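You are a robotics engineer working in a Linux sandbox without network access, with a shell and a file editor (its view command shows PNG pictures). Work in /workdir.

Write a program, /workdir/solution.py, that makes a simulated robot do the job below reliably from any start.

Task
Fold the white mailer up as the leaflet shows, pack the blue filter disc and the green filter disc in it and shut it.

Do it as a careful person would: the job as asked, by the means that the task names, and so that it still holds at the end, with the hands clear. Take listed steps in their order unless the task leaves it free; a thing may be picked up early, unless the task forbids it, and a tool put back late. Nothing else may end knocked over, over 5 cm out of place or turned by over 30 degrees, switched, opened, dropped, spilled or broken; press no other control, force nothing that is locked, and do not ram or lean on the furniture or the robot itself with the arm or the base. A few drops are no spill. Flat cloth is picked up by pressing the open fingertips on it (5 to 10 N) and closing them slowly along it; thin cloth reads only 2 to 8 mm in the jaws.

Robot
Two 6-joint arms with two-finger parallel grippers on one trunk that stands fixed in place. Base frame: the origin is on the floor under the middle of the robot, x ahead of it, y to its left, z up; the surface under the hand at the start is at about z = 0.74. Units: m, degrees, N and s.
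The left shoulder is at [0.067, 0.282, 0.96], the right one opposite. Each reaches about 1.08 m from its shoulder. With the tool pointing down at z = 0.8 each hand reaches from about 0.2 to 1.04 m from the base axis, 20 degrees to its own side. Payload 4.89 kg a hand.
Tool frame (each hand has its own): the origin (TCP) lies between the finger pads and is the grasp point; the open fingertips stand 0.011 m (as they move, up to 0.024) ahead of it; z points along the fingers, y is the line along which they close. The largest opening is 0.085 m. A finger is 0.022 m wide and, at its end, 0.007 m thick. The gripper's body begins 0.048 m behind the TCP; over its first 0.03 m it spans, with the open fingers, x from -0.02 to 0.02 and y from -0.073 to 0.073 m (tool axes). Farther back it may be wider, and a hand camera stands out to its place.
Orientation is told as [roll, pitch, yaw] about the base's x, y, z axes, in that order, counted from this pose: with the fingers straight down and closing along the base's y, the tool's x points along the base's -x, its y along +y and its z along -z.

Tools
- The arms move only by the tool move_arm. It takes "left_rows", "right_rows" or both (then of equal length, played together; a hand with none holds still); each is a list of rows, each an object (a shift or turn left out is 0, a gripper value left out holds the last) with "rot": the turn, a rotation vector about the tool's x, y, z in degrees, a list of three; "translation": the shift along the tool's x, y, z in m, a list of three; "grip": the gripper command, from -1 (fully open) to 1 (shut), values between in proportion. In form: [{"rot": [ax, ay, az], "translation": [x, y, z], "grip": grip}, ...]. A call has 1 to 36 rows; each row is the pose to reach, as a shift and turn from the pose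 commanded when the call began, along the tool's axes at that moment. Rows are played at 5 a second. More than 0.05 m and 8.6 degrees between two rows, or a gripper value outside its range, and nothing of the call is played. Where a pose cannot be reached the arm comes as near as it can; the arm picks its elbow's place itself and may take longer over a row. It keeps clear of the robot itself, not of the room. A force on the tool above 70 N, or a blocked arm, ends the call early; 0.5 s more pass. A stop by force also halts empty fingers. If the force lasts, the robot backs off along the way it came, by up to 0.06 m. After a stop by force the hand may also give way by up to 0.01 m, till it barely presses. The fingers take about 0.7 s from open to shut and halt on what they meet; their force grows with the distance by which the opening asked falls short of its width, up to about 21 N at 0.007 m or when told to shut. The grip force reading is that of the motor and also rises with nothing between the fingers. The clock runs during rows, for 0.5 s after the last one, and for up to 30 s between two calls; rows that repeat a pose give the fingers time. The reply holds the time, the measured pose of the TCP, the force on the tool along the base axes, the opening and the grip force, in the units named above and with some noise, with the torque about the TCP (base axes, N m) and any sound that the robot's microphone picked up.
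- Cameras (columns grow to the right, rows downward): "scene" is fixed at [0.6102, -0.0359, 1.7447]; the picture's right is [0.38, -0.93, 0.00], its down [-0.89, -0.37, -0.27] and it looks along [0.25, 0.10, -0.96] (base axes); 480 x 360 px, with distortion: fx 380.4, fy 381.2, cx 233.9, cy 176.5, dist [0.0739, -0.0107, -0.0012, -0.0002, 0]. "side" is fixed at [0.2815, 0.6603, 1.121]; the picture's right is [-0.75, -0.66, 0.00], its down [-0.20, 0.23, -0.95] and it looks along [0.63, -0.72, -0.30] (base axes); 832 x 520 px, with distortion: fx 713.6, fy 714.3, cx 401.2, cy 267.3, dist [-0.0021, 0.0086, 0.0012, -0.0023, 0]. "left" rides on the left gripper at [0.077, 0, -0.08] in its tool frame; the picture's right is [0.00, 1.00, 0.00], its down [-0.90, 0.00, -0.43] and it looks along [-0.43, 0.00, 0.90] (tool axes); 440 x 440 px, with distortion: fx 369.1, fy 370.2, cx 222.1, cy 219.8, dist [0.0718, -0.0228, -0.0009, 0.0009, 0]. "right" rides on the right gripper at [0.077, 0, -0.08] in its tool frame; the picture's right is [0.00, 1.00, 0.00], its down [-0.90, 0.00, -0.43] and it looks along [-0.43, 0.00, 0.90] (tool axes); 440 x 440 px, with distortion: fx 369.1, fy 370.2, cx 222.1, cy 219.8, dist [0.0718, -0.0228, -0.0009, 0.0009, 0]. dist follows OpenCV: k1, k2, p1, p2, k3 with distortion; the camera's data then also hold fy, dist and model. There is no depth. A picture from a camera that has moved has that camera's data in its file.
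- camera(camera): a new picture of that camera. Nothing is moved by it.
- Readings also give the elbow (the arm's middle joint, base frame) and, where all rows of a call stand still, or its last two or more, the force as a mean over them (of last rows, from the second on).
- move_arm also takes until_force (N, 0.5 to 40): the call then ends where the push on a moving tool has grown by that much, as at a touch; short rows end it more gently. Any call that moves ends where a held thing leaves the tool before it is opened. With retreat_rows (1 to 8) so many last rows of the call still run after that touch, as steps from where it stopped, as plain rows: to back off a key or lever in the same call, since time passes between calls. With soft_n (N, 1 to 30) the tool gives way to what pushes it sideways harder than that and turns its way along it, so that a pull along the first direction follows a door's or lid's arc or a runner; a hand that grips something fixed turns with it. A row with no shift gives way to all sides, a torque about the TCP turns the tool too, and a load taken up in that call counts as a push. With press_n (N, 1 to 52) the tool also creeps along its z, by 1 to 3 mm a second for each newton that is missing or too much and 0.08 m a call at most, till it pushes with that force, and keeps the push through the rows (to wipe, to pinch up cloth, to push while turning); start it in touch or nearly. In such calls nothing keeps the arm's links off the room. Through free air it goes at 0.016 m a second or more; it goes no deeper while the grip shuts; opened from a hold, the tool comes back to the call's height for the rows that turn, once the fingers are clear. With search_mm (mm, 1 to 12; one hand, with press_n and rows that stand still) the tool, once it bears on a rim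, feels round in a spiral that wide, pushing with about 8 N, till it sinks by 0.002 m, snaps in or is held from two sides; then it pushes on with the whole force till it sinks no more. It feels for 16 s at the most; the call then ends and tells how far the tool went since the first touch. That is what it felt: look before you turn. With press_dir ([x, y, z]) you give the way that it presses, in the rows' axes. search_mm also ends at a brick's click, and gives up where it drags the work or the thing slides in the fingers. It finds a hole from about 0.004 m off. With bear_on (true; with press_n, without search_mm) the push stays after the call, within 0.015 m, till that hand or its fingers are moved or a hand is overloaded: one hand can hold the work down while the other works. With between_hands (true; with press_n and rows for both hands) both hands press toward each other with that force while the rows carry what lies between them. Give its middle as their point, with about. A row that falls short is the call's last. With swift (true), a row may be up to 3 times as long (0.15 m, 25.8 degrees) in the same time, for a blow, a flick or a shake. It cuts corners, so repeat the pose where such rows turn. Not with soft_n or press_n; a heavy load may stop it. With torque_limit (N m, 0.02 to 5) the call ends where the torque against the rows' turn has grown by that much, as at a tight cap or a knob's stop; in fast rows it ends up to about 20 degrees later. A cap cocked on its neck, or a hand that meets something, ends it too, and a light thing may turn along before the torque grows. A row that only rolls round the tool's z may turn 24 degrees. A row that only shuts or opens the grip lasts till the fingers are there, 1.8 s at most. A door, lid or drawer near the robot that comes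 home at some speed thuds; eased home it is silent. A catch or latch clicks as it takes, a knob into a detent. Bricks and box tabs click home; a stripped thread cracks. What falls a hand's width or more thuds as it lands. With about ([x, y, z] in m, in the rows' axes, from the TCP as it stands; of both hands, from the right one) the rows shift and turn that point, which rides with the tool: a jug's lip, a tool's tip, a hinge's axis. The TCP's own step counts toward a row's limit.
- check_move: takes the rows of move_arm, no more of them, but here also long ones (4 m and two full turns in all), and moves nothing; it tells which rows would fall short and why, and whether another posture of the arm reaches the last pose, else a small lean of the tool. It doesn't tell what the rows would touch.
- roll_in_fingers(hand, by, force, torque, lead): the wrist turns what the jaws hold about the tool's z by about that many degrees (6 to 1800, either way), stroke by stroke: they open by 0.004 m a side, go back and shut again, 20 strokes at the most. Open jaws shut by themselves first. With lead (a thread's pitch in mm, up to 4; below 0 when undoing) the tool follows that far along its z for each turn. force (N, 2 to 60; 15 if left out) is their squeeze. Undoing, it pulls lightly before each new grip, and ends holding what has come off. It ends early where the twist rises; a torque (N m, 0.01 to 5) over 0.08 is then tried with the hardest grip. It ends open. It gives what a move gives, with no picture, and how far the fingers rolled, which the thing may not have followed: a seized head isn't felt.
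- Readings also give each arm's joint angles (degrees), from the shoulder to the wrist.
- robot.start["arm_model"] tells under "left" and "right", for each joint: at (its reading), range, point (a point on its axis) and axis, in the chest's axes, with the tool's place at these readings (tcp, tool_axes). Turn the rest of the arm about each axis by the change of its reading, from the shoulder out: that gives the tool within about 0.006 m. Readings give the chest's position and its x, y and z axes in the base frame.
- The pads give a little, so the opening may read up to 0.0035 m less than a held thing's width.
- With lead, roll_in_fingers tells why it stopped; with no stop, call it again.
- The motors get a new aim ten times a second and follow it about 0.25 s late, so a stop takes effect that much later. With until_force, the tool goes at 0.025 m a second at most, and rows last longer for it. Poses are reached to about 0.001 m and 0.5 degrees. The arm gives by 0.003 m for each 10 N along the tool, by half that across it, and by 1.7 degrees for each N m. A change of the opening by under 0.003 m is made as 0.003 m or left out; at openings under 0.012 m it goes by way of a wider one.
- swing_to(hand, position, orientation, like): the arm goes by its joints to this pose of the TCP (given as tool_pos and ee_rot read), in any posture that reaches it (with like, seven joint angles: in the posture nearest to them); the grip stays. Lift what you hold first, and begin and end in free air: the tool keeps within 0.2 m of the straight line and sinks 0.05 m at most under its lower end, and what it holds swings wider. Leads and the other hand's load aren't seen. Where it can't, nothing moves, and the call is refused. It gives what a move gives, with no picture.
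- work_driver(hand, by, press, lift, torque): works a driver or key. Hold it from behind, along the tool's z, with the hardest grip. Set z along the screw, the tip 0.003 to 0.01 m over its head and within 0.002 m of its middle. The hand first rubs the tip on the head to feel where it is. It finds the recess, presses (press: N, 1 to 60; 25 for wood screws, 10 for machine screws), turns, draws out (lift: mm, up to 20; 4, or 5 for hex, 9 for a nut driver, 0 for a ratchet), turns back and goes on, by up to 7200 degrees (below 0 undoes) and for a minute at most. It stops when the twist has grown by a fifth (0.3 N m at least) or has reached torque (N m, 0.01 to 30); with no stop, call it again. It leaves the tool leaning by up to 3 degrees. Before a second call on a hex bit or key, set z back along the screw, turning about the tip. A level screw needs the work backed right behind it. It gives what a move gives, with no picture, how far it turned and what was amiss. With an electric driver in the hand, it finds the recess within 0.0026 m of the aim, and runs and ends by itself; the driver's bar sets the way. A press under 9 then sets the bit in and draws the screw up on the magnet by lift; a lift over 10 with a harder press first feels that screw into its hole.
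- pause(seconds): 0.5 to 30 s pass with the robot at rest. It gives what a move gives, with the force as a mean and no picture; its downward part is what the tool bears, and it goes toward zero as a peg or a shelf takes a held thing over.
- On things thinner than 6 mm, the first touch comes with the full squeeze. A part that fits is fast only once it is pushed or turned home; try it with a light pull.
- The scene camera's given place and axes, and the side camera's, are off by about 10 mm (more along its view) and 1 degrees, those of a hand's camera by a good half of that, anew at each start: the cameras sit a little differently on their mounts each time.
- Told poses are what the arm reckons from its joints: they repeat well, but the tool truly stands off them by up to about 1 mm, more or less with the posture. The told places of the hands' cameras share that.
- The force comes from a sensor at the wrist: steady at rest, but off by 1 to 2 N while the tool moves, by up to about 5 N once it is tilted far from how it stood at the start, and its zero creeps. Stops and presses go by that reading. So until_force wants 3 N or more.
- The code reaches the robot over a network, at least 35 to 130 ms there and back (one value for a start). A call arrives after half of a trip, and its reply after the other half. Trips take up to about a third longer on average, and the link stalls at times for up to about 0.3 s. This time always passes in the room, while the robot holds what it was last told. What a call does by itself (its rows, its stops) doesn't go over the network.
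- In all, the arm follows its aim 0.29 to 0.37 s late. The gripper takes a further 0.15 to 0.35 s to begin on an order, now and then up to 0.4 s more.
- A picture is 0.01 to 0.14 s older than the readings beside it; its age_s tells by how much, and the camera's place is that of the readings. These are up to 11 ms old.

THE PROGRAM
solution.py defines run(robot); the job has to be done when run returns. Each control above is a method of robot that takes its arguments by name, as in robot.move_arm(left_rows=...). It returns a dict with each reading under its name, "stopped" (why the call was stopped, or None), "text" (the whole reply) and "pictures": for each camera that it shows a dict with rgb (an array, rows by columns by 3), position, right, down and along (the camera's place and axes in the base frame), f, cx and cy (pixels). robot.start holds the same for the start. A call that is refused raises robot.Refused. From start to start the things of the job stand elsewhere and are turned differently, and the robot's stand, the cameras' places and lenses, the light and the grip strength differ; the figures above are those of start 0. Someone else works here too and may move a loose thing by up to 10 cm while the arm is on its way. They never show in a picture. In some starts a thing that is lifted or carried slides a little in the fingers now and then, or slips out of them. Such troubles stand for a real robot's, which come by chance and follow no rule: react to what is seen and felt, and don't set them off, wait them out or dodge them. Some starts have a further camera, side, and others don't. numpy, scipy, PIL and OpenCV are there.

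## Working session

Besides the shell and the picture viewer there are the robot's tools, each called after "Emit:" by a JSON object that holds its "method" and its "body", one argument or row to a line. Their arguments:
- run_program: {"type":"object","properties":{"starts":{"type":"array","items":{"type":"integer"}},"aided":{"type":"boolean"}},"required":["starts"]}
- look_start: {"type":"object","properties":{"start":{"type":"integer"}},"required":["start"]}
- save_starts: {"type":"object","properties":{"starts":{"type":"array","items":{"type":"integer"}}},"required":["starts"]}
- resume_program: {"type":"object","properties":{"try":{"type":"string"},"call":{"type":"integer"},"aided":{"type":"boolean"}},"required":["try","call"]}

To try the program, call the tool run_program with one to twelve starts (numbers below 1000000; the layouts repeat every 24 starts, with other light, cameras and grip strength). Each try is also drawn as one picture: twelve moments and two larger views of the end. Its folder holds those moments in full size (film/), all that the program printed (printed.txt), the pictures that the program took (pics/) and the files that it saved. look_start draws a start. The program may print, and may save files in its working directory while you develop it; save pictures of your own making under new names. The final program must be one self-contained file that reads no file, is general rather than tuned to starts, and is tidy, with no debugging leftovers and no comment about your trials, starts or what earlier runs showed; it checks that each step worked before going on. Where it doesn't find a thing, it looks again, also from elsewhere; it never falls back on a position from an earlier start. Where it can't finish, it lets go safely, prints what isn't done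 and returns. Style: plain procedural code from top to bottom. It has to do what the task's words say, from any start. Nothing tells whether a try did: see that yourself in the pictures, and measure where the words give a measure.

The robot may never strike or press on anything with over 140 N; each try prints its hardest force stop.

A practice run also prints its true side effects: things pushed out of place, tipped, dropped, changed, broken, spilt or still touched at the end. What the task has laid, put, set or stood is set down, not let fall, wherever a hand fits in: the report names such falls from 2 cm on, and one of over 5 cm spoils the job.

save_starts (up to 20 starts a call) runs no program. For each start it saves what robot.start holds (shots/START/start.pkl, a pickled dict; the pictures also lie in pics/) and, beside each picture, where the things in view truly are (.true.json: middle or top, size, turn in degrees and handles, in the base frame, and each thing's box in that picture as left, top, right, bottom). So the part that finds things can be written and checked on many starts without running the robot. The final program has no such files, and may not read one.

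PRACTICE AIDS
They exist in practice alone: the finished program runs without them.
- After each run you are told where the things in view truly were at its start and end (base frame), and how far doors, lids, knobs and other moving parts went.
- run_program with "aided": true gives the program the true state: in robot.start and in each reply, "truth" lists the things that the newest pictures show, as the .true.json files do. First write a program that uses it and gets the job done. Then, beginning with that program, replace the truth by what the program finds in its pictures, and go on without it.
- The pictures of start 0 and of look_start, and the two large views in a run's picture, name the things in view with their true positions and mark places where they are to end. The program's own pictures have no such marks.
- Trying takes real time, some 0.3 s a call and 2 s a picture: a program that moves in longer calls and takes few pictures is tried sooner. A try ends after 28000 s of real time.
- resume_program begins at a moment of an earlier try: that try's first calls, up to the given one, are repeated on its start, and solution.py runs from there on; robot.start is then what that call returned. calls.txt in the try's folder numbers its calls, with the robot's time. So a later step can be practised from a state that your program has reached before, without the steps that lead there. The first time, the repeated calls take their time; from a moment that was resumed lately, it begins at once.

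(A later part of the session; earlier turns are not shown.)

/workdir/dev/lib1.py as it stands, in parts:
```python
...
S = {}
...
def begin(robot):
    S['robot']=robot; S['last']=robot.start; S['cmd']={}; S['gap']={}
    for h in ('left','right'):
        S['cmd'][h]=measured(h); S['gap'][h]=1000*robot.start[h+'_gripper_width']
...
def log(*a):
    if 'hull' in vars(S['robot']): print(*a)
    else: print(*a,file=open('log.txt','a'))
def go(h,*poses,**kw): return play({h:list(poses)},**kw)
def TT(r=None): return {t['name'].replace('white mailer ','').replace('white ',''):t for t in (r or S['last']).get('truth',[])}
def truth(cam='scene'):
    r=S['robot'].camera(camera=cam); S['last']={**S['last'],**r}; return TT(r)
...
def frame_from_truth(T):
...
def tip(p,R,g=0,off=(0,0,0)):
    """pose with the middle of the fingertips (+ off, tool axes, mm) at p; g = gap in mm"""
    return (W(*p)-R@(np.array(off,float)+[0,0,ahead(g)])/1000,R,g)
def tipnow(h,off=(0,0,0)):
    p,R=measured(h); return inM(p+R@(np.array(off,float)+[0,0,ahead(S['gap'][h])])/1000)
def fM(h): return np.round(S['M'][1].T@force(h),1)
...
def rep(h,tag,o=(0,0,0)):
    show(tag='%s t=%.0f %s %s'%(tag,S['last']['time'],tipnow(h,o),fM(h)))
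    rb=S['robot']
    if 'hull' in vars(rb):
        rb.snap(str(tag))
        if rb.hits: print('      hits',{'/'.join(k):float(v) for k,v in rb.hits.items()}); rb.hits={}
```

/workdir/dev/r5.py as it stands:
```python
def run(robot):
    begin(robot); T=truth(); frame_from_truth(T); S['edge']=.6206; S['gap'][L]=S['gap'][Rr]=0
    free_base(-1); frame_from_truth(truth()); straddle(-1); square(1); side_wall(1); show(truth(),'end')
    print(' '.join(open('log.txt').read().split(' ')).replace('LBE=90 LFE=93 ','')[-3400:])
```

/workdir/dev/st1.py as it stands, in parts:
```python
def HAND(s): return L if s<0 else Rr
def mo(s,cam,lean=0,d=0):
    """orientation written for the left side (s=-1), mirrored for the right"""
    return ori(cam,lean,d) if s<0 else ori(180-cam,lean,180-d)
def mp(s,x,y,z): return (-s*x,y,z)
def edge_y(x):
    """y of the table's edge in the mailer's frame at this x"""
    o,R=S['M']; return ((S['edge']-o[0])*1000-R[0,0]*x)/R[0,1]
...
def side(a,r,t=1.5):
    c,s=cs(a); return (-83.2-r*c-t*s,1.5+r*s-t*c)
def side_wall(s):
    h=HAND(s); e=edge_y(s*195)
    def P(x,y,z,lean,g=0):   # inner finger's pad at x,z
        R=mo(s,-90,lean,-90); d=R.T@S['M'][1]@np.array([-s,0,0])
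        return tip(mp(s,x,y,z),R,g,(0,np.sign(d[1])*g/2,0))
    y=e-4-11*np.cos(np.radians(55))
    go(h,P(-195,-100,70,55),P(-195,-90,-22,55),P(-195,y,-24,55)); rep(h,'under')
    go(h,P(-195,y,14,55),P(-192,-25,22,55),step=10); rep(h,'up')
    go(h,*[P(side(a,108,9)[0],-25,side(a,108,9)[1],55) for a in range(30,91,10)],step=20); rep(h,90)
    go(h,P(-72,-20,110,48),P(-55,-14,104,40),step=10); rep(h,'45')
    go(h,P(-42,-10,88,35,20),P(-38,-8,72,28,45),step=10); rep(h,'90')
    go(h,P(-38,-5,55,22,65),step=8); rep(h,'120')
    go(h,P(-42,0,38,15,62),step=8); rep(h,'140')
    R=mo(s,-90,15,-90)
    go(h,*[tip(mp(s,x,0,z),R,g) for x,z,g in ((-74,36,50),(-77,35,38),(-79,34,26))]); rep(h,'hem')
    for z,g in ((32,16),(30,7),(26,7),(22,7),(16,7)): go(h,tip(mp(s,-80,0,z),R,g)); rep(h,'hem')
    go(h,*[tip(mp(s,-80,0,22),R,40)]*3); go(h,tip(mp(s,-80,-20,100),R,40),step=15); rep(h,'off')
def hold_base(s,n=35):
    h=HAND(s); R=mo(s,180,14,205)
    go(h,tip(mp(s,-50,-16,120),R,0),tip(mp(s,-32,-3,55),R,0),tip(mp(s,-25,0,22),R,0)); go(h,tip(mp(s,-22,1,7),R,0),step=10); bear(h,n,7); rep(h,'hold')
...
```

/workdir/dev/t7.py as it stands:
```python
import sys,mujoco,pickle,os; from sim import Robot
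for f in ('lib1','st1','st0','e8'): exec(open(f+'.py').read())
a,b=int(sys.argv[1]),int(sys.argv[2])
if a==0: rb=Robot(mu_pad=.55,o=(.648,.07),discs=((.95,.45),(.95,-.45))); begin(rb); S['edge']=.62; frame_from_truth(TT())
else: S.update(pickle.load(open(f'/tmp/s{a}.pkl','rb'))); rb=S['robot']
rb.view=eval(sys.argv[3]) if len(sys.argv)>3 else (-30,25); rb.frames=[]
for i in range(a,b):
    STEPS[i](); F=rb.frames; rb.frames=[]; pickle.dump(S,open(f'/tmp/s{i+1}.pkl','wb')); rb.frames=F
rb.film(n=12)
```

Emit:
{"method": "resume_program", "body": {
  "try": "021_start4",
  "call": 85,
  "aided": true
}}

```text
start 4: the program ran to its end; ended at 215 s after 30 calls; force stops 0; side effects: return box left side is still touched; picture: runs/024_start4/film.png
truly, at the start (base frame, m): white mailer middle [0.731, 0.006, 0.741], turned -87.0 degrees; blue filter disc middle [0.762, 0.321, 0.749], turned 98.0 degrees; white mailer inside top [0.735, 0.006, 0.743], turned -87.0 degrees; green filter disc middle [0.957, -0.314, 0.749], turned -62.0 degrees; white mailer left inner wall middle [0.722, 0.19, 0.741], turned to -0.0 degrees (shut 90.0, open 0.0); white mailer left wall top middle [0.724, 0.156, 0.741], turned to -0.0 degrees (shut 90.0, open 0.0); white mailer left front ear middle [0.645, 0.105, 0.741], turned to -0.0 degrees (shut 90.0, open 0.0); white mailer left outer wall middle [0.726, 0.121, 0.741], turned to -0.0 degrees (shut 90.0, open 0.0); white mailer left back ear middle [0.808, 0.113, 0.741], turned to 0.0 degrees (shut 90.0, open 0.0); white mailer right inner wall middle [0.74, -0.177, 0.741], turned to -0.0 degrees (shut 90.0, open 0.0); white mailer right wall top middle [0.739, -0.143, 0.741], turned to -0.0 degrees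 (shut 90.0, open 0.0); white mailer front wall middle [0.649, 0.002, 0.741], turned to 0.0 degrees (shut 90.0, open 0.0); white mailer right front ear middle [0.655, -0.1, 0.741], turned to -0.0 degrees (shut 90.0, open 0.0); white mailer right outer wall middle [0.737, -0.109, 0.741], turned to -0.0 degrees (shut 90.0, open 0.0); white mailer left lid wing middle [0.891, 0.109, 0.741], turned to 0.0 degrees (shut 90.0, open 0.0); white mailer back wall middle [0.814, 0.01, 0.741], turned to -0.0 degrees (shut 90.0, open 0.0)
truly, at the end (base frame, m): white mailer middle [0.656, 0.067, 0.741], turned -91.0 degrees; blue filter disc middle [0.762, 0.321, 0.749], turned 98.0 degrees; white mailer inside top [0.66, 0.067, 0.743], turned -91.0 degrees; green filter disc middle [0.957, -0.314, 0.749], turned -62.0 degrees; white mailer left front ear middle [0.628, 0.154, 0.772], turned to 75.1 degrees (shut 90.0, open 0.0); white mailer left back ear middle [0.688, 0.147, 0.772], turned to 90.1 degrees (shut 90.0, open 0.0); white mailer left outer wall middle [0.659, 0.182, 0.741], turned to -0.0 degrees (shut 90.0, open 0.0); white mailer right inner wall middle [0.654, -0.029, 0.811], turned to 70.6 degrees (shut 90.0, open 0.0); white mailer left wall top middle [0.66, 0.217, 0.742], turned to 0.8 degrees (shut 90.0, open 0.0); white mailer right lid wing middle [0.707, -0.029, 0.854], turned to 1.2 degrees (shut 90.0, open 0.0); white mailer right wall top middle [0.653, -0.056, 0.794], turned to 30.8 degrees (shut 90.0, open 0.0); white mailer right front ear middle [0.624, -0.012, 0.772], turned to 88.6 degrees (shut 90.0, open 0.0); white mailer front wall middle [0.604, 0.069, 0.773], turned to 87.9 degrees (shut 90.0, open 0.0); white mailer back wall middle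 [0.708, 0.066, 0.773], turned to 89.1 degrees (shut 90.0, open 0.0); white mailer right outer wall middle [0.654, -0.036, 0.766], turned to 51.0 degrees (shut 90.0, open 0.0); white mailer left inner wall middle [0.661, 0.251, 0.742], turned to -0.0 degrees (shut 90.0, open 0.0)
truly, parts that move: white mailer left inner wall turns from 90 (shut) to 0 (open) degrees: -0 at the start, -0.1 to -0 on the way, -0 at the end; white mailer left wall top turns from 90 (shut) to 0 (open) degrees: -0 at the start, -0 to 1.2 on the way, 0.8 at the end; white mailer left front ear turns from 90 (shut) to 0 (open) degrees: -0 at the start, -49 to 170.9 on the way, 75.1 at the end; white mailer left outer wall turns from 90 (shut) to 0 (open) degrees: -0 at the start, -0 to 4.9 on the way, -0 at the end; white mailer left back ear turns from 90 (shut) to 0 (open) degrees: 0 at the start, -61.8 to 165.8 on the way, 90.1 at the end; white mailer right inner wall turns from 90 (shut) to 0 (open) degrees: -0 at the start, -0 to 123.9 on the way, 70.6 at the end; white mailer right wall top turns from 90 (shut) to 0 (open) degrees: -0 at the start, -1.1 to 86.4 on the way, 30.8 at the end; white mailer front wall turns from 90 (shut) to 0 (open) degrees: 0 at the start, -0.9 to 159.6 on the way, 87.9 at the end
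straddle t=176 [-79.7  -4.1   4. ] [-2.8 -6.6 30. ] | [0.3 0.3 1. ] -91.0 0 BW=78 FW=80 RFE=93
sqb t=180 [66.7 62.6 41.8] [1.7 2.1 0.2] | [0.3 0.3 1. ] -91.0 0 BW=93 FW=80 RBE=90 RFE=93 RLW=5
sqf t=184 [ 66.  -62.4  47.6] [ 2.1 -1.4  0.5] | [0.3 0.3 1. ] -91.0 0 BW=89 FW=91 RBE=90 RFE=93
off t=186 [129.8 -89.8  60.6] [ 2.3  0.3 -0.5] | [0.3 1.3 1. ] -91.0 0 BW=89 FW=88 RFE=93
under t=189 [195.2 -36.2 -23.5] [-0.1 -0.7 -1. ] | [0.3 1.3 1. ] -91.0 0 BW=89 FW=88 RFE=93
up t=191 [192.5 -25.7  22. ] [ 0.1 -2.1 -1.8] | [0.3 1.3 1. ] -91.0 0 BW=89 FW=88 RFE=93 RIW=6 ROW=20 RWT=7
90 t=194 [ 92.3 -24.2 109.9] [ 0.9 -0.3 -1.1] | [0.3 1.3 1. ] -91.0 0 BW=89 FW=88 RFE=93 RIW=4 ROW=89 RWT=5
45 t=196 [ 54.8 -14.4 104.5] [ 0.3 -0.3  0.9] | [0.3 1.3 1. ] -91.0 0 BW=89 FW=88 RFE=93 RIW=12 ROW=90 RWT=36
90 t=197 [60.4 -7.9 71.8] [-0.7 -0.9  2.2] | [0.3 2.3 1. ] -91.0 0 FW=88 RBE=90 RFE=93 RIW=10 ROW=84 RWT=86
120 t=200 [69.2 -6.5 63.5] [-1.8 -7.4 17.9] | [0.3 2.3 1. ] -91.0 0 BW=89 FW=88 RBE=88 RFE=88 RIW=35 ROW=73 RWT=77
   NOTE ['stopped in row 4 (right hand): the held thing left the tool; the commanded pose is now the measured one']
140 t=204 [69.  -2.4 44.4] [ -7.1 -12.8  19.3] | [0.3 3.3 1. ] -90.0 0 BW=89 FW=88 RBE=91 RFE=91 RIW=112 ROW=81 RWT=11
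hem t=205 [71.9  1.6 39.7] [-25.9  -5.6  24.7] | [6.2 6.4 1. ] -89.0 0 BW=89 FW=88 RBE=89 RFE=89 RIW=120 ROW=82 RWT=4
hem t=206 [77.1  1.5 37.5] [-33.6  -3.1  33.2] | [12.2  6.5  1. ] -90.0 0 BW=89 FW=88 RBE=89 RFE=89 RIW=122 ROW=83 RWT=3
hem t=207 [78.2  1.6 35.8] [-36.9  -1.1  41.9] | [13.2  6.6  1. ] -90.0 0 BW=89 FW=88 RBE=89 RFE=89 RIW=124 ROW=84 RWT=3
   NOTE ['stopped in row 1 (right hand): the held thing left the tool; the commanded pose is now the measured one']
hem t=210 [81.  -1.3 20.5] [ 3.3  0.6 -4.6] | [2.2 6.4 9. ] -91.0 5 BW=90 FW=88 LBE=90 LFE=74 LOW=5 RBE=90 RFE=90 RIW=120 ROW=90 RWT=60
hem t=211 [80.2  0.  21.2] [ 2.8 -0.6 -6.9] | [ 2.2  7.4 10. ] -91.0 5 BW=90 FW=88 LBE=90 LFE=74 LOW=4 RBE=90 RFE=90 RIW=120 ROW=90 RWT=59
hem t=212 [79.7  1.  17.3] [ 4.3 -0.3 -4.6] | [1.2 7.4 8. ] -90.0 4 BW=90 FW=88 LBE=90 LFE=74 LOW=4 RBE=90 RFE=90 RIW=120 ROW=90 RWT=60
off t=215 [ 80.6 -20.  100. ] [-0.4 -0.5 -0.7] | [3.2 5.4 1. ] -91.0 0 BW=89 FW=88 LBE=90 LFE=75 RFE=89 RIW=71 ROW=51 RWT=31
end | [3.2 5.4 1. ] -91.0 0 BW=89 FW=88 LBE=90 LFE=75 RFE=89 RIW=71 ROW=51 RWT=31
```

```bash
cd /workdir/dev; python3 - <<'E'
s=open('st1.py').read()
a=s.index('def side_wall'); b=s.index('def hold_base')
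s=s[:a]+'''def side_wall(s):
    h=HAND(s); e=min(edge_y(s*190),edge_y(s*265)); G=72
    def P(x,y,z,lean,g=G):   # inner finger's pad at x,z
        R=mo(s,-90,lean,-90); d=R.T@S['M'][1]@np.array([-s,0,0])
        return tip(mp(s,x,y,z),R,g,(0,np.sign(d[1])*g/2,0))
    y=e-4-11*np.cos(np.radians(55))
    go(h,P(-195,-100,70,55),P(-195,-90,-22,55),P(-195,y,-24,55)); rep(h,'under')
    go(h,P(-195,y,14,55),P(-192,-25,22,55),step=10); rep(h,'up')
    go(h,*[P(side(a,108,9)[0],-25,side(a,108,9)[1],55) for a in range(30,91,10)],step=20); rep(h,90)
    go(h,P(-72,-20,108,48),P(-55,-14,100,40),step=10); rep(h,'45')
    go(h,P(-46,-10,86,35),P(-44,-8,72,28),step=10); rep(h,'90')
    go(h,P(-43,-5,55,22),step=8); rep(h,'120')
    go(h,P(-43,0,36,15),step=8); rep(h,'140')
    R=mo(s,-90,15,-90)
    for z,g in ((33,50),(31,30),(29,16),(27,7),(22,7),(16,7)): go(h,tip(mp(s,-80,0,z),R,g)); rep(h,'hem')
    go(h,*[tip(mp(s,-80,0,22),R,40)]*3); go(h,tip(mp(s,-80,-20,100),R,40),step=15); rep(h,'off')
'''+s[b:]
open('st1.py','w').write(s)
E
python3 t7.py 5 6 2>&1 | cut -c1-200 | sed 's/  */ /g; s/LBE=.. LFE=..//' | awk 'NR>5'; cat lib1.py st1.py r5.py > ../solution.py
```

```text
under t=130 [231. -33.7 -24. ] [-0. 0. -0.] | [ 0.3 -0.3 1.6] -91.7 0 BW=85 FW=89  RBE=85 RFE=85
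up t=131 [228.1 -25.6 22. ] [ 0.6 -2. -0.6] | [0.2 0.5 1.6] -91.2 0 BW=85 FW=89  RBE=85 RFE=85 RIW=6 ROW=21 RWT=6
 hits {'right_inner_wall/rightfola': 1.9}
90 t=133 [128.4 -24.1 109.6] [ 1. -0.2 0.3] | [0.1 0.9 1.6] -90.9 0 BW=84 FW=87  RBE=89 RFE=89 RIW=7 ROW=85 RWT=7
45 t=135 [ 90.9 -14.2 100.6] [ 0.9 -0.2 2.2] | [0.1 0.7 1.6] -91.1 0 BW=84 FW=87  RBE=90 RFE=90 RIW=20 ROW=90 RWT=34
90 t=136 [79.8 -8.1 72.2] [-0.3 -1. 2.5] | [0.2 0.7 1.6] -91.1 0 BW=84 FW=87  RBE=90 RFE=90 RIW=20 ROW=90 RWT=72
120 t=137 [79. -4.9 54.9] [-0.4 -1. 2.3] | [0.2 0.7 1.6] -91.1 0 BW=84 FW=87  RBE=90 RFE=90 RIW=20 ROW=89 RWT=94
140 t=138 [79. 0.2 35.8] [-0.9 -0.4 1.9] | [0.2 0.7 1.6] -91.1 0 BW=84 FW=87  RBE=89 RFE=90 RIW=40 ROW=88 RWT=95
hem t=139 [79.9 0.1 33. ] [-1.3 -0.3 1.8] | [0.3 0.6 1.6] -91.1 0 BW=84 FW=87  RBE=89 RFE=90 RIW=55 ROW=89 RWT=94
hem t=139 [79.9 0. 30.9] [-2.1 -0.1 1.5] | [0.3 0.6 1.6] -91.1 0 BW=84 FW=87  RBE=90 RFE=90 RIW=69 ROW=89 RWT=94
hem t=140 [80. 0. 28.8] [-2.4 0. 0.9] | [0.4 0.5 1.6] -91.2 0 BW=84 FW=87  RBE=90 RFE=90 RIW=79 ROW=89 RWT=95
hem t=140 [80.5 -0.5 28. ] [-0. -1.8 3. ] | [0.5 0.2 1.6] -91.4 0 BW=84 FW=87  RBE=90 RFE=90 RIW=90 ROW=90 RWT=90
hem t=141 [80.4 -0. 23. ] [ 2. -0.5 5.4] | [0.5 0.2 1.6] -91.4 0 BW=84 FW=87  RBE=90 RFE=90 RIW=90 ROW=90 RWT=90
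hem t=142 [80.4 0.1 16. ] [ 3.7 -0.9 5.9] | [0.5 0.1 1.6] -91.5 0 BW=84 FW=87  RBE=90 RFE=90 RIW=90 ROW=90 RWT=90
off t=144 [ 80. -20. 100.] [ 0. -0. 0.] | [0.5 0.1 1.6] -91.5 0 BW=84 FW=87  RBE=90 RFE=90 RIW=90 ROW=90 RWT=90
at [649.2 68.9 -91.5]
```

Emit:
{"method": "resume_program", "body": {
  "try": "021_start4",
  "call": 85,
  "aided": true
}}

```text
start 4: the program ran to its end; ended at 210 s after 28 calls; force stops 1, the hardest at 74 N; side effects: return box is still touched; return box left side is still touched; picture: runs/025_start4/film.png
truly, at the start (base frame, m): white mailer middle [0.731, 0.006, 0.741], turned -87.0 degrees; blue filter disc middle [0.762, 0.321, 0.749], turned 98.0 degrees; white mailer inside top [0.735, 0.006, 0.743], turned -87.0 degrees; green filter disc middle [0.957, -0.314, 0.749], turned -62.0 degrees; white mailer left inner wall middle [0.722, 0.19, 0.741], turned to -0.0 degrees (shut 90.0, open 0.0); white mailer left wall top middle [0.724, 0.156, 0.741], turned to -0.0 degrees (shut 90.0, open 0.0); white mailer left front ear middle [0.645, 0.105, 0.741], turned to -0.0 degrees (shut 90.0, open 0.0); white mailer left outer wall middle [0.726, 0.121, 0.741], turned to -0.0 degrees (shut 90.0, open 0.0); white mailer left back ear middle [0.808, 0.113, 0.741], turned to 0.0 degrees (shut 90.0, open 0.0); white mailer right inner wall middle [0.74, -0.177, 0.741], turned to -0.0 degrees (shut 90.0, open 0.0); white mailer right wall top middle [0.739, -0.143, 0.741], turned to -0.0 degrees (shut 90.0, open 0.0); white mailer front wall middle [0.649, 0.002, 0.741], turned to 0.0 degrees (shut 90.0, open 0.0); white mailer right front ear middle [0.655, -0.1, 0.741], turned to -0.0 degrees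 (shut 90.0, open 0.0); white mailer right outer wall middle [0.737, -0.109, 0.741], turned to -0.0 degrees (shut 90.0, open 0.0); white mailer left lid wing middle [0.891, 0.109, 0.741], turned to 0.0 degrees (shut 90.0, open 0.0); white mailer back wall middle [0.814, 0.01, 0.741], turned to -0.0 degrees (shut 90.0, open 0.0)
truly, at the end (base frame, m): white mailer middle [0.652, 0.064, 0.741], turned -91.0 degrees; blue filter disc middle [0.762, 0.321, 0.749], turned 98.0 degrees; white mailer inside top [0.656, 0.064, 0.743], turned -91.0 degrees; green filter disc middle [0.957, -0.314, 0.749], turned -62.0 degrees; white mailer left front ear middle [0.624, 0.144, 0.772], turned to 93.0 degrees (shut 90.0, open 0.0); white mailer left back ear middle [0.685, 0.143, 0.773], turned to 90.2 degrees (shut 90.0, open 0.0); white mailer left outer wall middle [0.655, 0.179, 0.741], turned to -0.0 degrees (shut 90.0, open 0.0); white mailer right inner wall middle [0.65, -0.032, 0.814], turned to 38.3 degrees (shut 90.0, open 0.0); white mailer left wall top middle [0.656, 0.214, 0.742], turned to 0.4 degrees (shut 90.0, open 0.0); white mailer right wall top middle [0.649, -0.058, 0.794], turned to 55.9 degrees (shut 90.0, open 0.0); white mailer right front ear middle [0.62, -0.015, 0.772], turned to 89.2 degrees (shut 90.0, open 0.0); white mailer right lid wing middle [0.711, -0.032, 0.854], turned to 0.6 degrees (shut 90.0, open 0.0); white mailer front wall middle [0.599, 0.065, 0.773], turned to 87.7 degrees (shut 90.0, open 0.0); white mailer left inner wall middle [0.656, 0.248, 0.742], turned to -0.0 degrees (shut 90.0, open 0.0); white mailer back wall middle [0.706, 0.063, 0.773], turned to 85.0 degrees (shut 90.0, open 0.0); white mailer right outer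 wall middle [0.649, -0.039, 0.766], turned to 50.8 degrees (shut 90.0, open 0.0)
truly, parts that move: white mailer left inner wall turns from 90 (shut) to 0 (open) degrees: -0 at the start, -0 to -0 on the way, -0 at the end; white mailer left wall top turns from 90 (shut) to 0 (open) degrees: -0 at the start, -0 to 0.4 on the way, 0.4 at the end; white mailer left front ear turns from 90 (shut) to 0 (open) degrees: -0 at the start, -0 to 93.2 on the way, 93 at the end; white mailer left outer wall turns from 90 (shut) to 0 (open) degrees: -0 at the start, -0 to 0.1 on the way, -0 at the end; white mailer left back ear turns from 90 (shut) to 0 (open) degrees: 0 at the start, 0 to 90.4 on the way, 90.2 at the end; white mailer right inner wall turns from 90 (shut) to 0 (open) degrees: -0 at the start, -0 to 70 on the way, 38.3 at the end; white mailer right wall top turns from 90 (shut) to 0 (open) degrees: -0 at the start, -0.9 to 98.3 on the way, 55.9 at the end; white mailer front wall turns from 90 (shut) to 0 (open) degrees: 0 at the start, 0 to 92.5 on the way, 87.7 at the end
straddle t=176 [-79.3  -3.6   4. ] [-1.1 -4.8 29.8] | [0.3 0.3 1. ] -91.0 0 BW=78 FW=80 RFE=93
sqb t=180 [66.8 62.2 41.5] [2.9 2.3 0.2] | [0.3 0.3 1. ] -91.0 0 BW=93 FW=80 RBE=90 RFE=93 RLW=4
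sqf t=184 [ 66.3 -61.9  49. ] [ 2.6 -1.4  0. ] | [0.3 0.3 1. ] -91.0 0 BW=85 FW=92 RBE=90 RFE=93
off t=186 [130.3 -89.9  59.4] [ 1.6 -0.1  0.7] | [0.3 0.3 1. ] -91.0 0 BW=85 FW=88 RFE=93
under t=189 [230.7 -36.3 -24.7] [-0.2 -0.6 -0.8] | [0.3 0.3 1. ] -91.0 0 BW=85 FW=88 LBE=90 LFE=93
up t=191 [228.4 -25.6  22.6] [-0.2 -1.5 -2.2] | [0.3 1.3 2. ] -91.0 0 BW=85 FW=88 RIW=6 ROW=20 RWT=7
90 t=194 [128.1 -24.3 110. ] [ 0.5 -0.6 -1. ] | [-0.7  1.3  1. ] -91.0 0 BW=85 FW=88 RFE=93 RIW=4 ROW=89 RWT=5
45 t=195 [ 91.1 -13.8 100. ] [ 1.4 -0.8  0.8] | [-0.7  1.3  1. ] -91.0 0 BW=85 FW=88 RBE=92 RFE=93 RIW=12 ROW=90 RWT=36
90 t=197 [79.7 -8.3 71.4] [ 1.4 -0.8  1.2] | [-0.7  1.3  1. ] -91.0 0 BW=85 FW=88 RBE=91 RFE=93 RIW=11 ROW=90 RWT=80
120 t=198 [79.3 -4.8 56.1] [-1.3 -0.1  2.2] | [-0.7  1.3  1. ] -91.0 0 BW=85 FW=88 RBE=91 RFE=93 RIW=13 ROW=90 RWT=97
140 t=199 [79.1 -0.2 35.5] [-1.6 -2.2  1.7] | [-0.7  1.3  1. ] -91.0 0 BW=86 FW=88 RBE=90 RFE=93 RIW=35 ROW=90 RWT=98
hem t=201 [79.4  0.  32.3] [-2.  -1.3 -0.8] | [-0.7  1.3  1. ] -91.0 0 BW=86 FW=88 RBE=90 RFE=92 RIW=49 ROW=90 RWT=98
hem t=202 [79.4  0.3 32. ] [-4.2 -1.1  1.2] | [0.3 1.3 1. ] -91.0 0 BW=86 FW=88 RBE=89 RFE=89 RIW=64 ROW=89 RWT=98
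hem t=204 [76.3 -0.1 31.5] [-14.3   0.6   5. ] | [1.3 1.4 1. ] -91.0 0 BW=86 FW=88 RBE=89 RFE=89 RIW=66 ROW=89 RWT=96
hem t=205 [77.   0.1 31.5] [-17.6  -1.8  12.8] | [2.3 1.4 1. ] -91.0 0 BW=86 FW=88 RBE=89 RFE=89 RIW=68 ROW=89 RWT=95
hem t=206 [77.3  0.2 31.5] [-22.1  -4.2  29.2] | [2.3 2.4 1. ] -91.0 0 BW=86 FW=88 RBE=89 RFE=89 RIW=69 ROW=89 RWT=94
hem t=207 [77.5  0.2 31.3] [-25.5  -7.   60.2] | [2.3 2.4 1. ] -91.0 0 BW=86 FW=88 RBE=89 RFE=89 RIW=70 ROW=89 RWT=93
   NOTE ['stopped in row 2 (right hand): the force on the tool passed its limit at 74 N (the readings are from after the stop); the commanded pose is now the me']
off t=210 [ 79.5 -20.4 100.6] [-0.6 -0.1  0. ] | [6.3 1.4 1. ] -91.0 0 BW=85 FW=88 RFE=89 RIW=38 ROW=51 RWT=56
end | [6.3 1.4 1. ] -91.0 0 BW=85 FW=88 RBE=88 RFE=89 RIW=38 ROW=51 RWT=56
```

```bash
cd /workdir/dev; awk '$2>197 && $2<205' ../runs/025_start4/calls.txt; cat > r5.py <<'E'
def run(robot):
    begin(robot); T=truth(); frame_from_truth(T); S['edge']=.6206; S['gap'][L]=36; S['gap'][Rr]=72; h=Rr; s=1
    R=mo(s,-90,15,-90)
    def H(z,g): 
        r=go(h,tip(mp(s,-85+g/2,0,z),R,g)); T=TT(); log(z,g,tipnow(h),fM(h),[round(T['right '+n]['now']) for n in ('outer wall','wall top','inner wall') if 'right '+n in T],r['right_gripper_width'],r['right_grasp_force'])
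    go(h,tip(mp(s,-75,0,30),R,50))
    for z,g in ((22,36),(22,30),(24,24),(27,19),(30,14),(32,8),(29,8),(26,8),(23,8),(19,8),(15,8)): H(z,g)
    go(h,*[tip(mp(s,-80,0,16),R,40)]*3); rep(h,'open'); go(h,tip(mp(s,-80,-20,100),R,40),step=15); rep(h,'off')
    print(' '.join(open('log.txt').read().split(' ')).replace('LBE=90 LFE=93 ','')[-3400:])
E
cat lib1.py st1.py r5.py > ../solution.py
```

```text
103 198.1 s move_arm
104 199.4 s move_arm
105 200.9 s move_arm
106 202.4 s move_arm
107 203.9 s move_arm
```

Emit:
{"method": "resume_program", "body": {
  "try": "025_start4",
  "call": 104,
  "aided": true
}}

```text
start 4: the program ran to its end; ended at 221 s after 17 calls; force stops 0; side effects: return box is still touched; return box left side is still touched; picture: runs/026_start4/film.png
truly, at the start (base frame, m): white mailer middle [0.731, 0.006, 0.741], turned -87.0 degrees; blue filter disc middle [0.762, 0.321, 0.749], turned 98.0 degrees; white mailer inside top [0.735, 0.006, 0.743], turned -87.0 degrees; green filter disc middle [0.957, -0.314, 0.749], turned -62.0 degrees; white mailer left inner wall middle [0.722, 0.19, 0.741], turned to -0.0 degrees (shut 90.0, open 0.0); white mailer left wall top middle [0.724, 0.156, 0.741], turned to -0.0 degrees (shut 90.0, open 0.0); white mailer left front ear middle [0.645, 0.105, 0.741], turned to -0.0 degrees (shut 90.0, open 0.0); white mailer left outer wall middle [0.726, 0.121, 0.741], turned to -0.0 degrees (shut 90.0, open 0.0); white mailer left back ear middle [0.808, 0.113, 0.741], turned to 0.0 degrees (shut 90.0, open 0.0); white mailer right inner wall middle [0.74, -0.177, 0.741], turned to -0.0 degrees (shut 90.0, open 0.0); white mailer right wall top middle [0.739, -0.143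, 0.741], turned to -0.0 degrees (shut 90.0, open 0.0); white mailer front wall middle [0.649, 0.002, 0.741], turned to 0.0 degrees (shut 90.0, open 0.0); white mailer right front ear middle [0.655, -0.1, 0.741], turned to -0.0 degrees (shut 90.0, open 0.0); white mailer right outer wall middle [0.737, -0.109, 0.741], turned to -0.0 degrees (shut 90.0, open 0.0); white mailer left lid wing middle [0.891, 0.109, 0.741], turned to 0.0 degrees (shut 90.0, open 0.0); white mailer back wall middle [0.814, 0.01, 0.741], turned to -0.0 degrees (shut 90.0, open 0.0)
truly, at the end (base frame, m): white mailer middle [0.653, 0.07, 0.741], turned -90.0 degrees; blue filter disc middle [0.762, 0.321, 0.749], turned 98.0 degrees; white mailer inside top [0.657, 0.07, 0.743], turned -90.0 degrees; green filter disc middle [0.957, -0.314, 0.749], turned -62.0 degrees; white mailer left front ear middle [0.624, 0.149, 0.772], turned to 93.1 degrees (shut 90.0, open 0.0); white mailer left back ear middle [0.683, 0.15, 0.772], turned to 90.4 degrees (shut 90.0, open 0.0); white mailer left outer wall middle [0.654, 0.185, 0.741], turned to 0.0 degrees (shut 90.0, open 0.0); white mailer right wall top middle [0.652, -0.01, 0.805], turned to 88.6 degrees (shut 90.0, open 0.0); white mailer left wall top middle [0.654, 0.22, 0.741], turned to 0.2 degrees (shut 90.0, open 0.0); white mailer right lid wing middle [0.706, -0.025, 0.854], turned to 0.6 degrees (shut 90.0, open 0.0); white mailer right front ear middle [0.623, -0.01, 0.772], turned to 89.4 degrees (shut 90.0, open 0.0); white mailer right inner wall middle [0.652, -0.006, 0.774], turned to 90.7 degrees (shut 90.0, open 0.0); white mailer front wall middle [0.601, 0.071, 0.773], turned to 88.6 degrees (shut 90.0, open 0.0);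 white mailer right outer wall middle [0.652, -0.013, 0.773], turned to 89.5 degrees (shut 90.0, open 0.0); white mailer back wall middle [0.705, 0.07, 0.773], turned to 88.5 degrees (shut 90.0, open 0.0); white mailer right back ear middle [0.682, -0.01, 0.772], turned to 89.4 degrees (shut 90.0, open 0.0)
truly, parts that move: white mailer left inner wall turns from 90 (shut) to 0 (open) degrees: -0 at the start, -0 to -0 on the way, -0 at the end; white mailer left wall top turns from 90 (shut) to 0 (open) degrees: -0 at the start, -0 to 0.2 on the way, 0.2 at the end; white mailer left front ear turns from 90 (shut) to 0 (open) degrees: -0 at the start, -0 to 93.2 on the way, 93.1 at the end; white mailer left outer wall turns from 90 (shut) to 0 (open) degrees: -0 at the start, -0 to 0.2 on the way, 0 at the end; white mailer left back ear turns from 90 (shut) to 0 (open) degrees: 0 at the start, 0 to 90.4 on the way, 90.4 at the end; white mailer right inner wall turns from 90 (shut) to 0 (open) degrees: -0 at the start, -0 to 109.1 on the way, 90.7 at the end; white mailer right wall top turns from 90 (shut) to 0 (open) degrees: -0 at the start, -0.9 to 98.3 on the way, 88.6 at the end; white mailer front wall turns from 90 (shut) to 0 (open) degrees: 0 at the start, 0 to 92.5 on the way, 88.6 at the end
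22 36 [67.3 -0.4 22.4] [-0.7 -0.1  1.1] [90, 98, 51] 0.0359 0.6
22 30 [69.6  0.6 21.6] [-0.8  0.3  1.2] [90, 98, 56] 0.0303 0.4
24 24 [73.7 -0.2 24.2] [-0.9 -0.1  0.8] [89, 92, 70] 0.0244 0.8
27 19 [74.8 -0.5 26.3] [-3.  -0.7 -0.6] [89, 90, 75] 0.0211 10.0
   NOTE ['stopped in row 1 (right hand): the held thing left the tool; the commanded pose is now the measured one']
   NOTE ['stopped in row 1 (right hand): the held thing left the tool; the commanded pose is now the measured one']
30 14 [78.7 -0.1 30.1] [ 0.3 -1.3 -0.2] [90, 70, 109] 0.0152 0.0
32 8 [80.1 -0.2 31.2] [ 1.3 -2.2 -0.5] [90, 71, 109] 0.0092 16.3
29 8 [80.2 -0.1 31.1] [-2.3 -2.4  2.9] [90, 71, 109] 0.0092 16.1
26 8 [80.2 -0.1 31.1] [-3.5 -5.5 12.7] [90, 71, 109] 0.0092 16.3
   NOTE ['heard: click']
   SOUND heard click
23 8 [80.5  0.3 28.1] [-2.9 -4.2 23.7] [90, 85, 96] 0.0096 17.7
19 8 [80.4  1.4 20.5] [-5.1 -2.  24.6] [90, 88, 92] 0.0096 18.5
15 8 [80.5  1.1 15.1] [-6.8  1.3 23.3] [90, 89, 91] 0.0096 18.1
open t=219 [84.2 -2.3  4. ] [ 0.1 -0.5  3.9] | [0.6 0.6 1. ] -90.0 0 BW=88 FW=89 RBE=89 RFE=89 RIW=91 ROW=90 RWT=89
off t=221 [ 79.  -20.1  99.5] [ 0.2 -0.8  0. ] | [0.6 0.6 1. ] -90.0 0 BW=88 FW=89 RBE=89 RFE=89 RIW=91 ROW=90 RWT=89
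```

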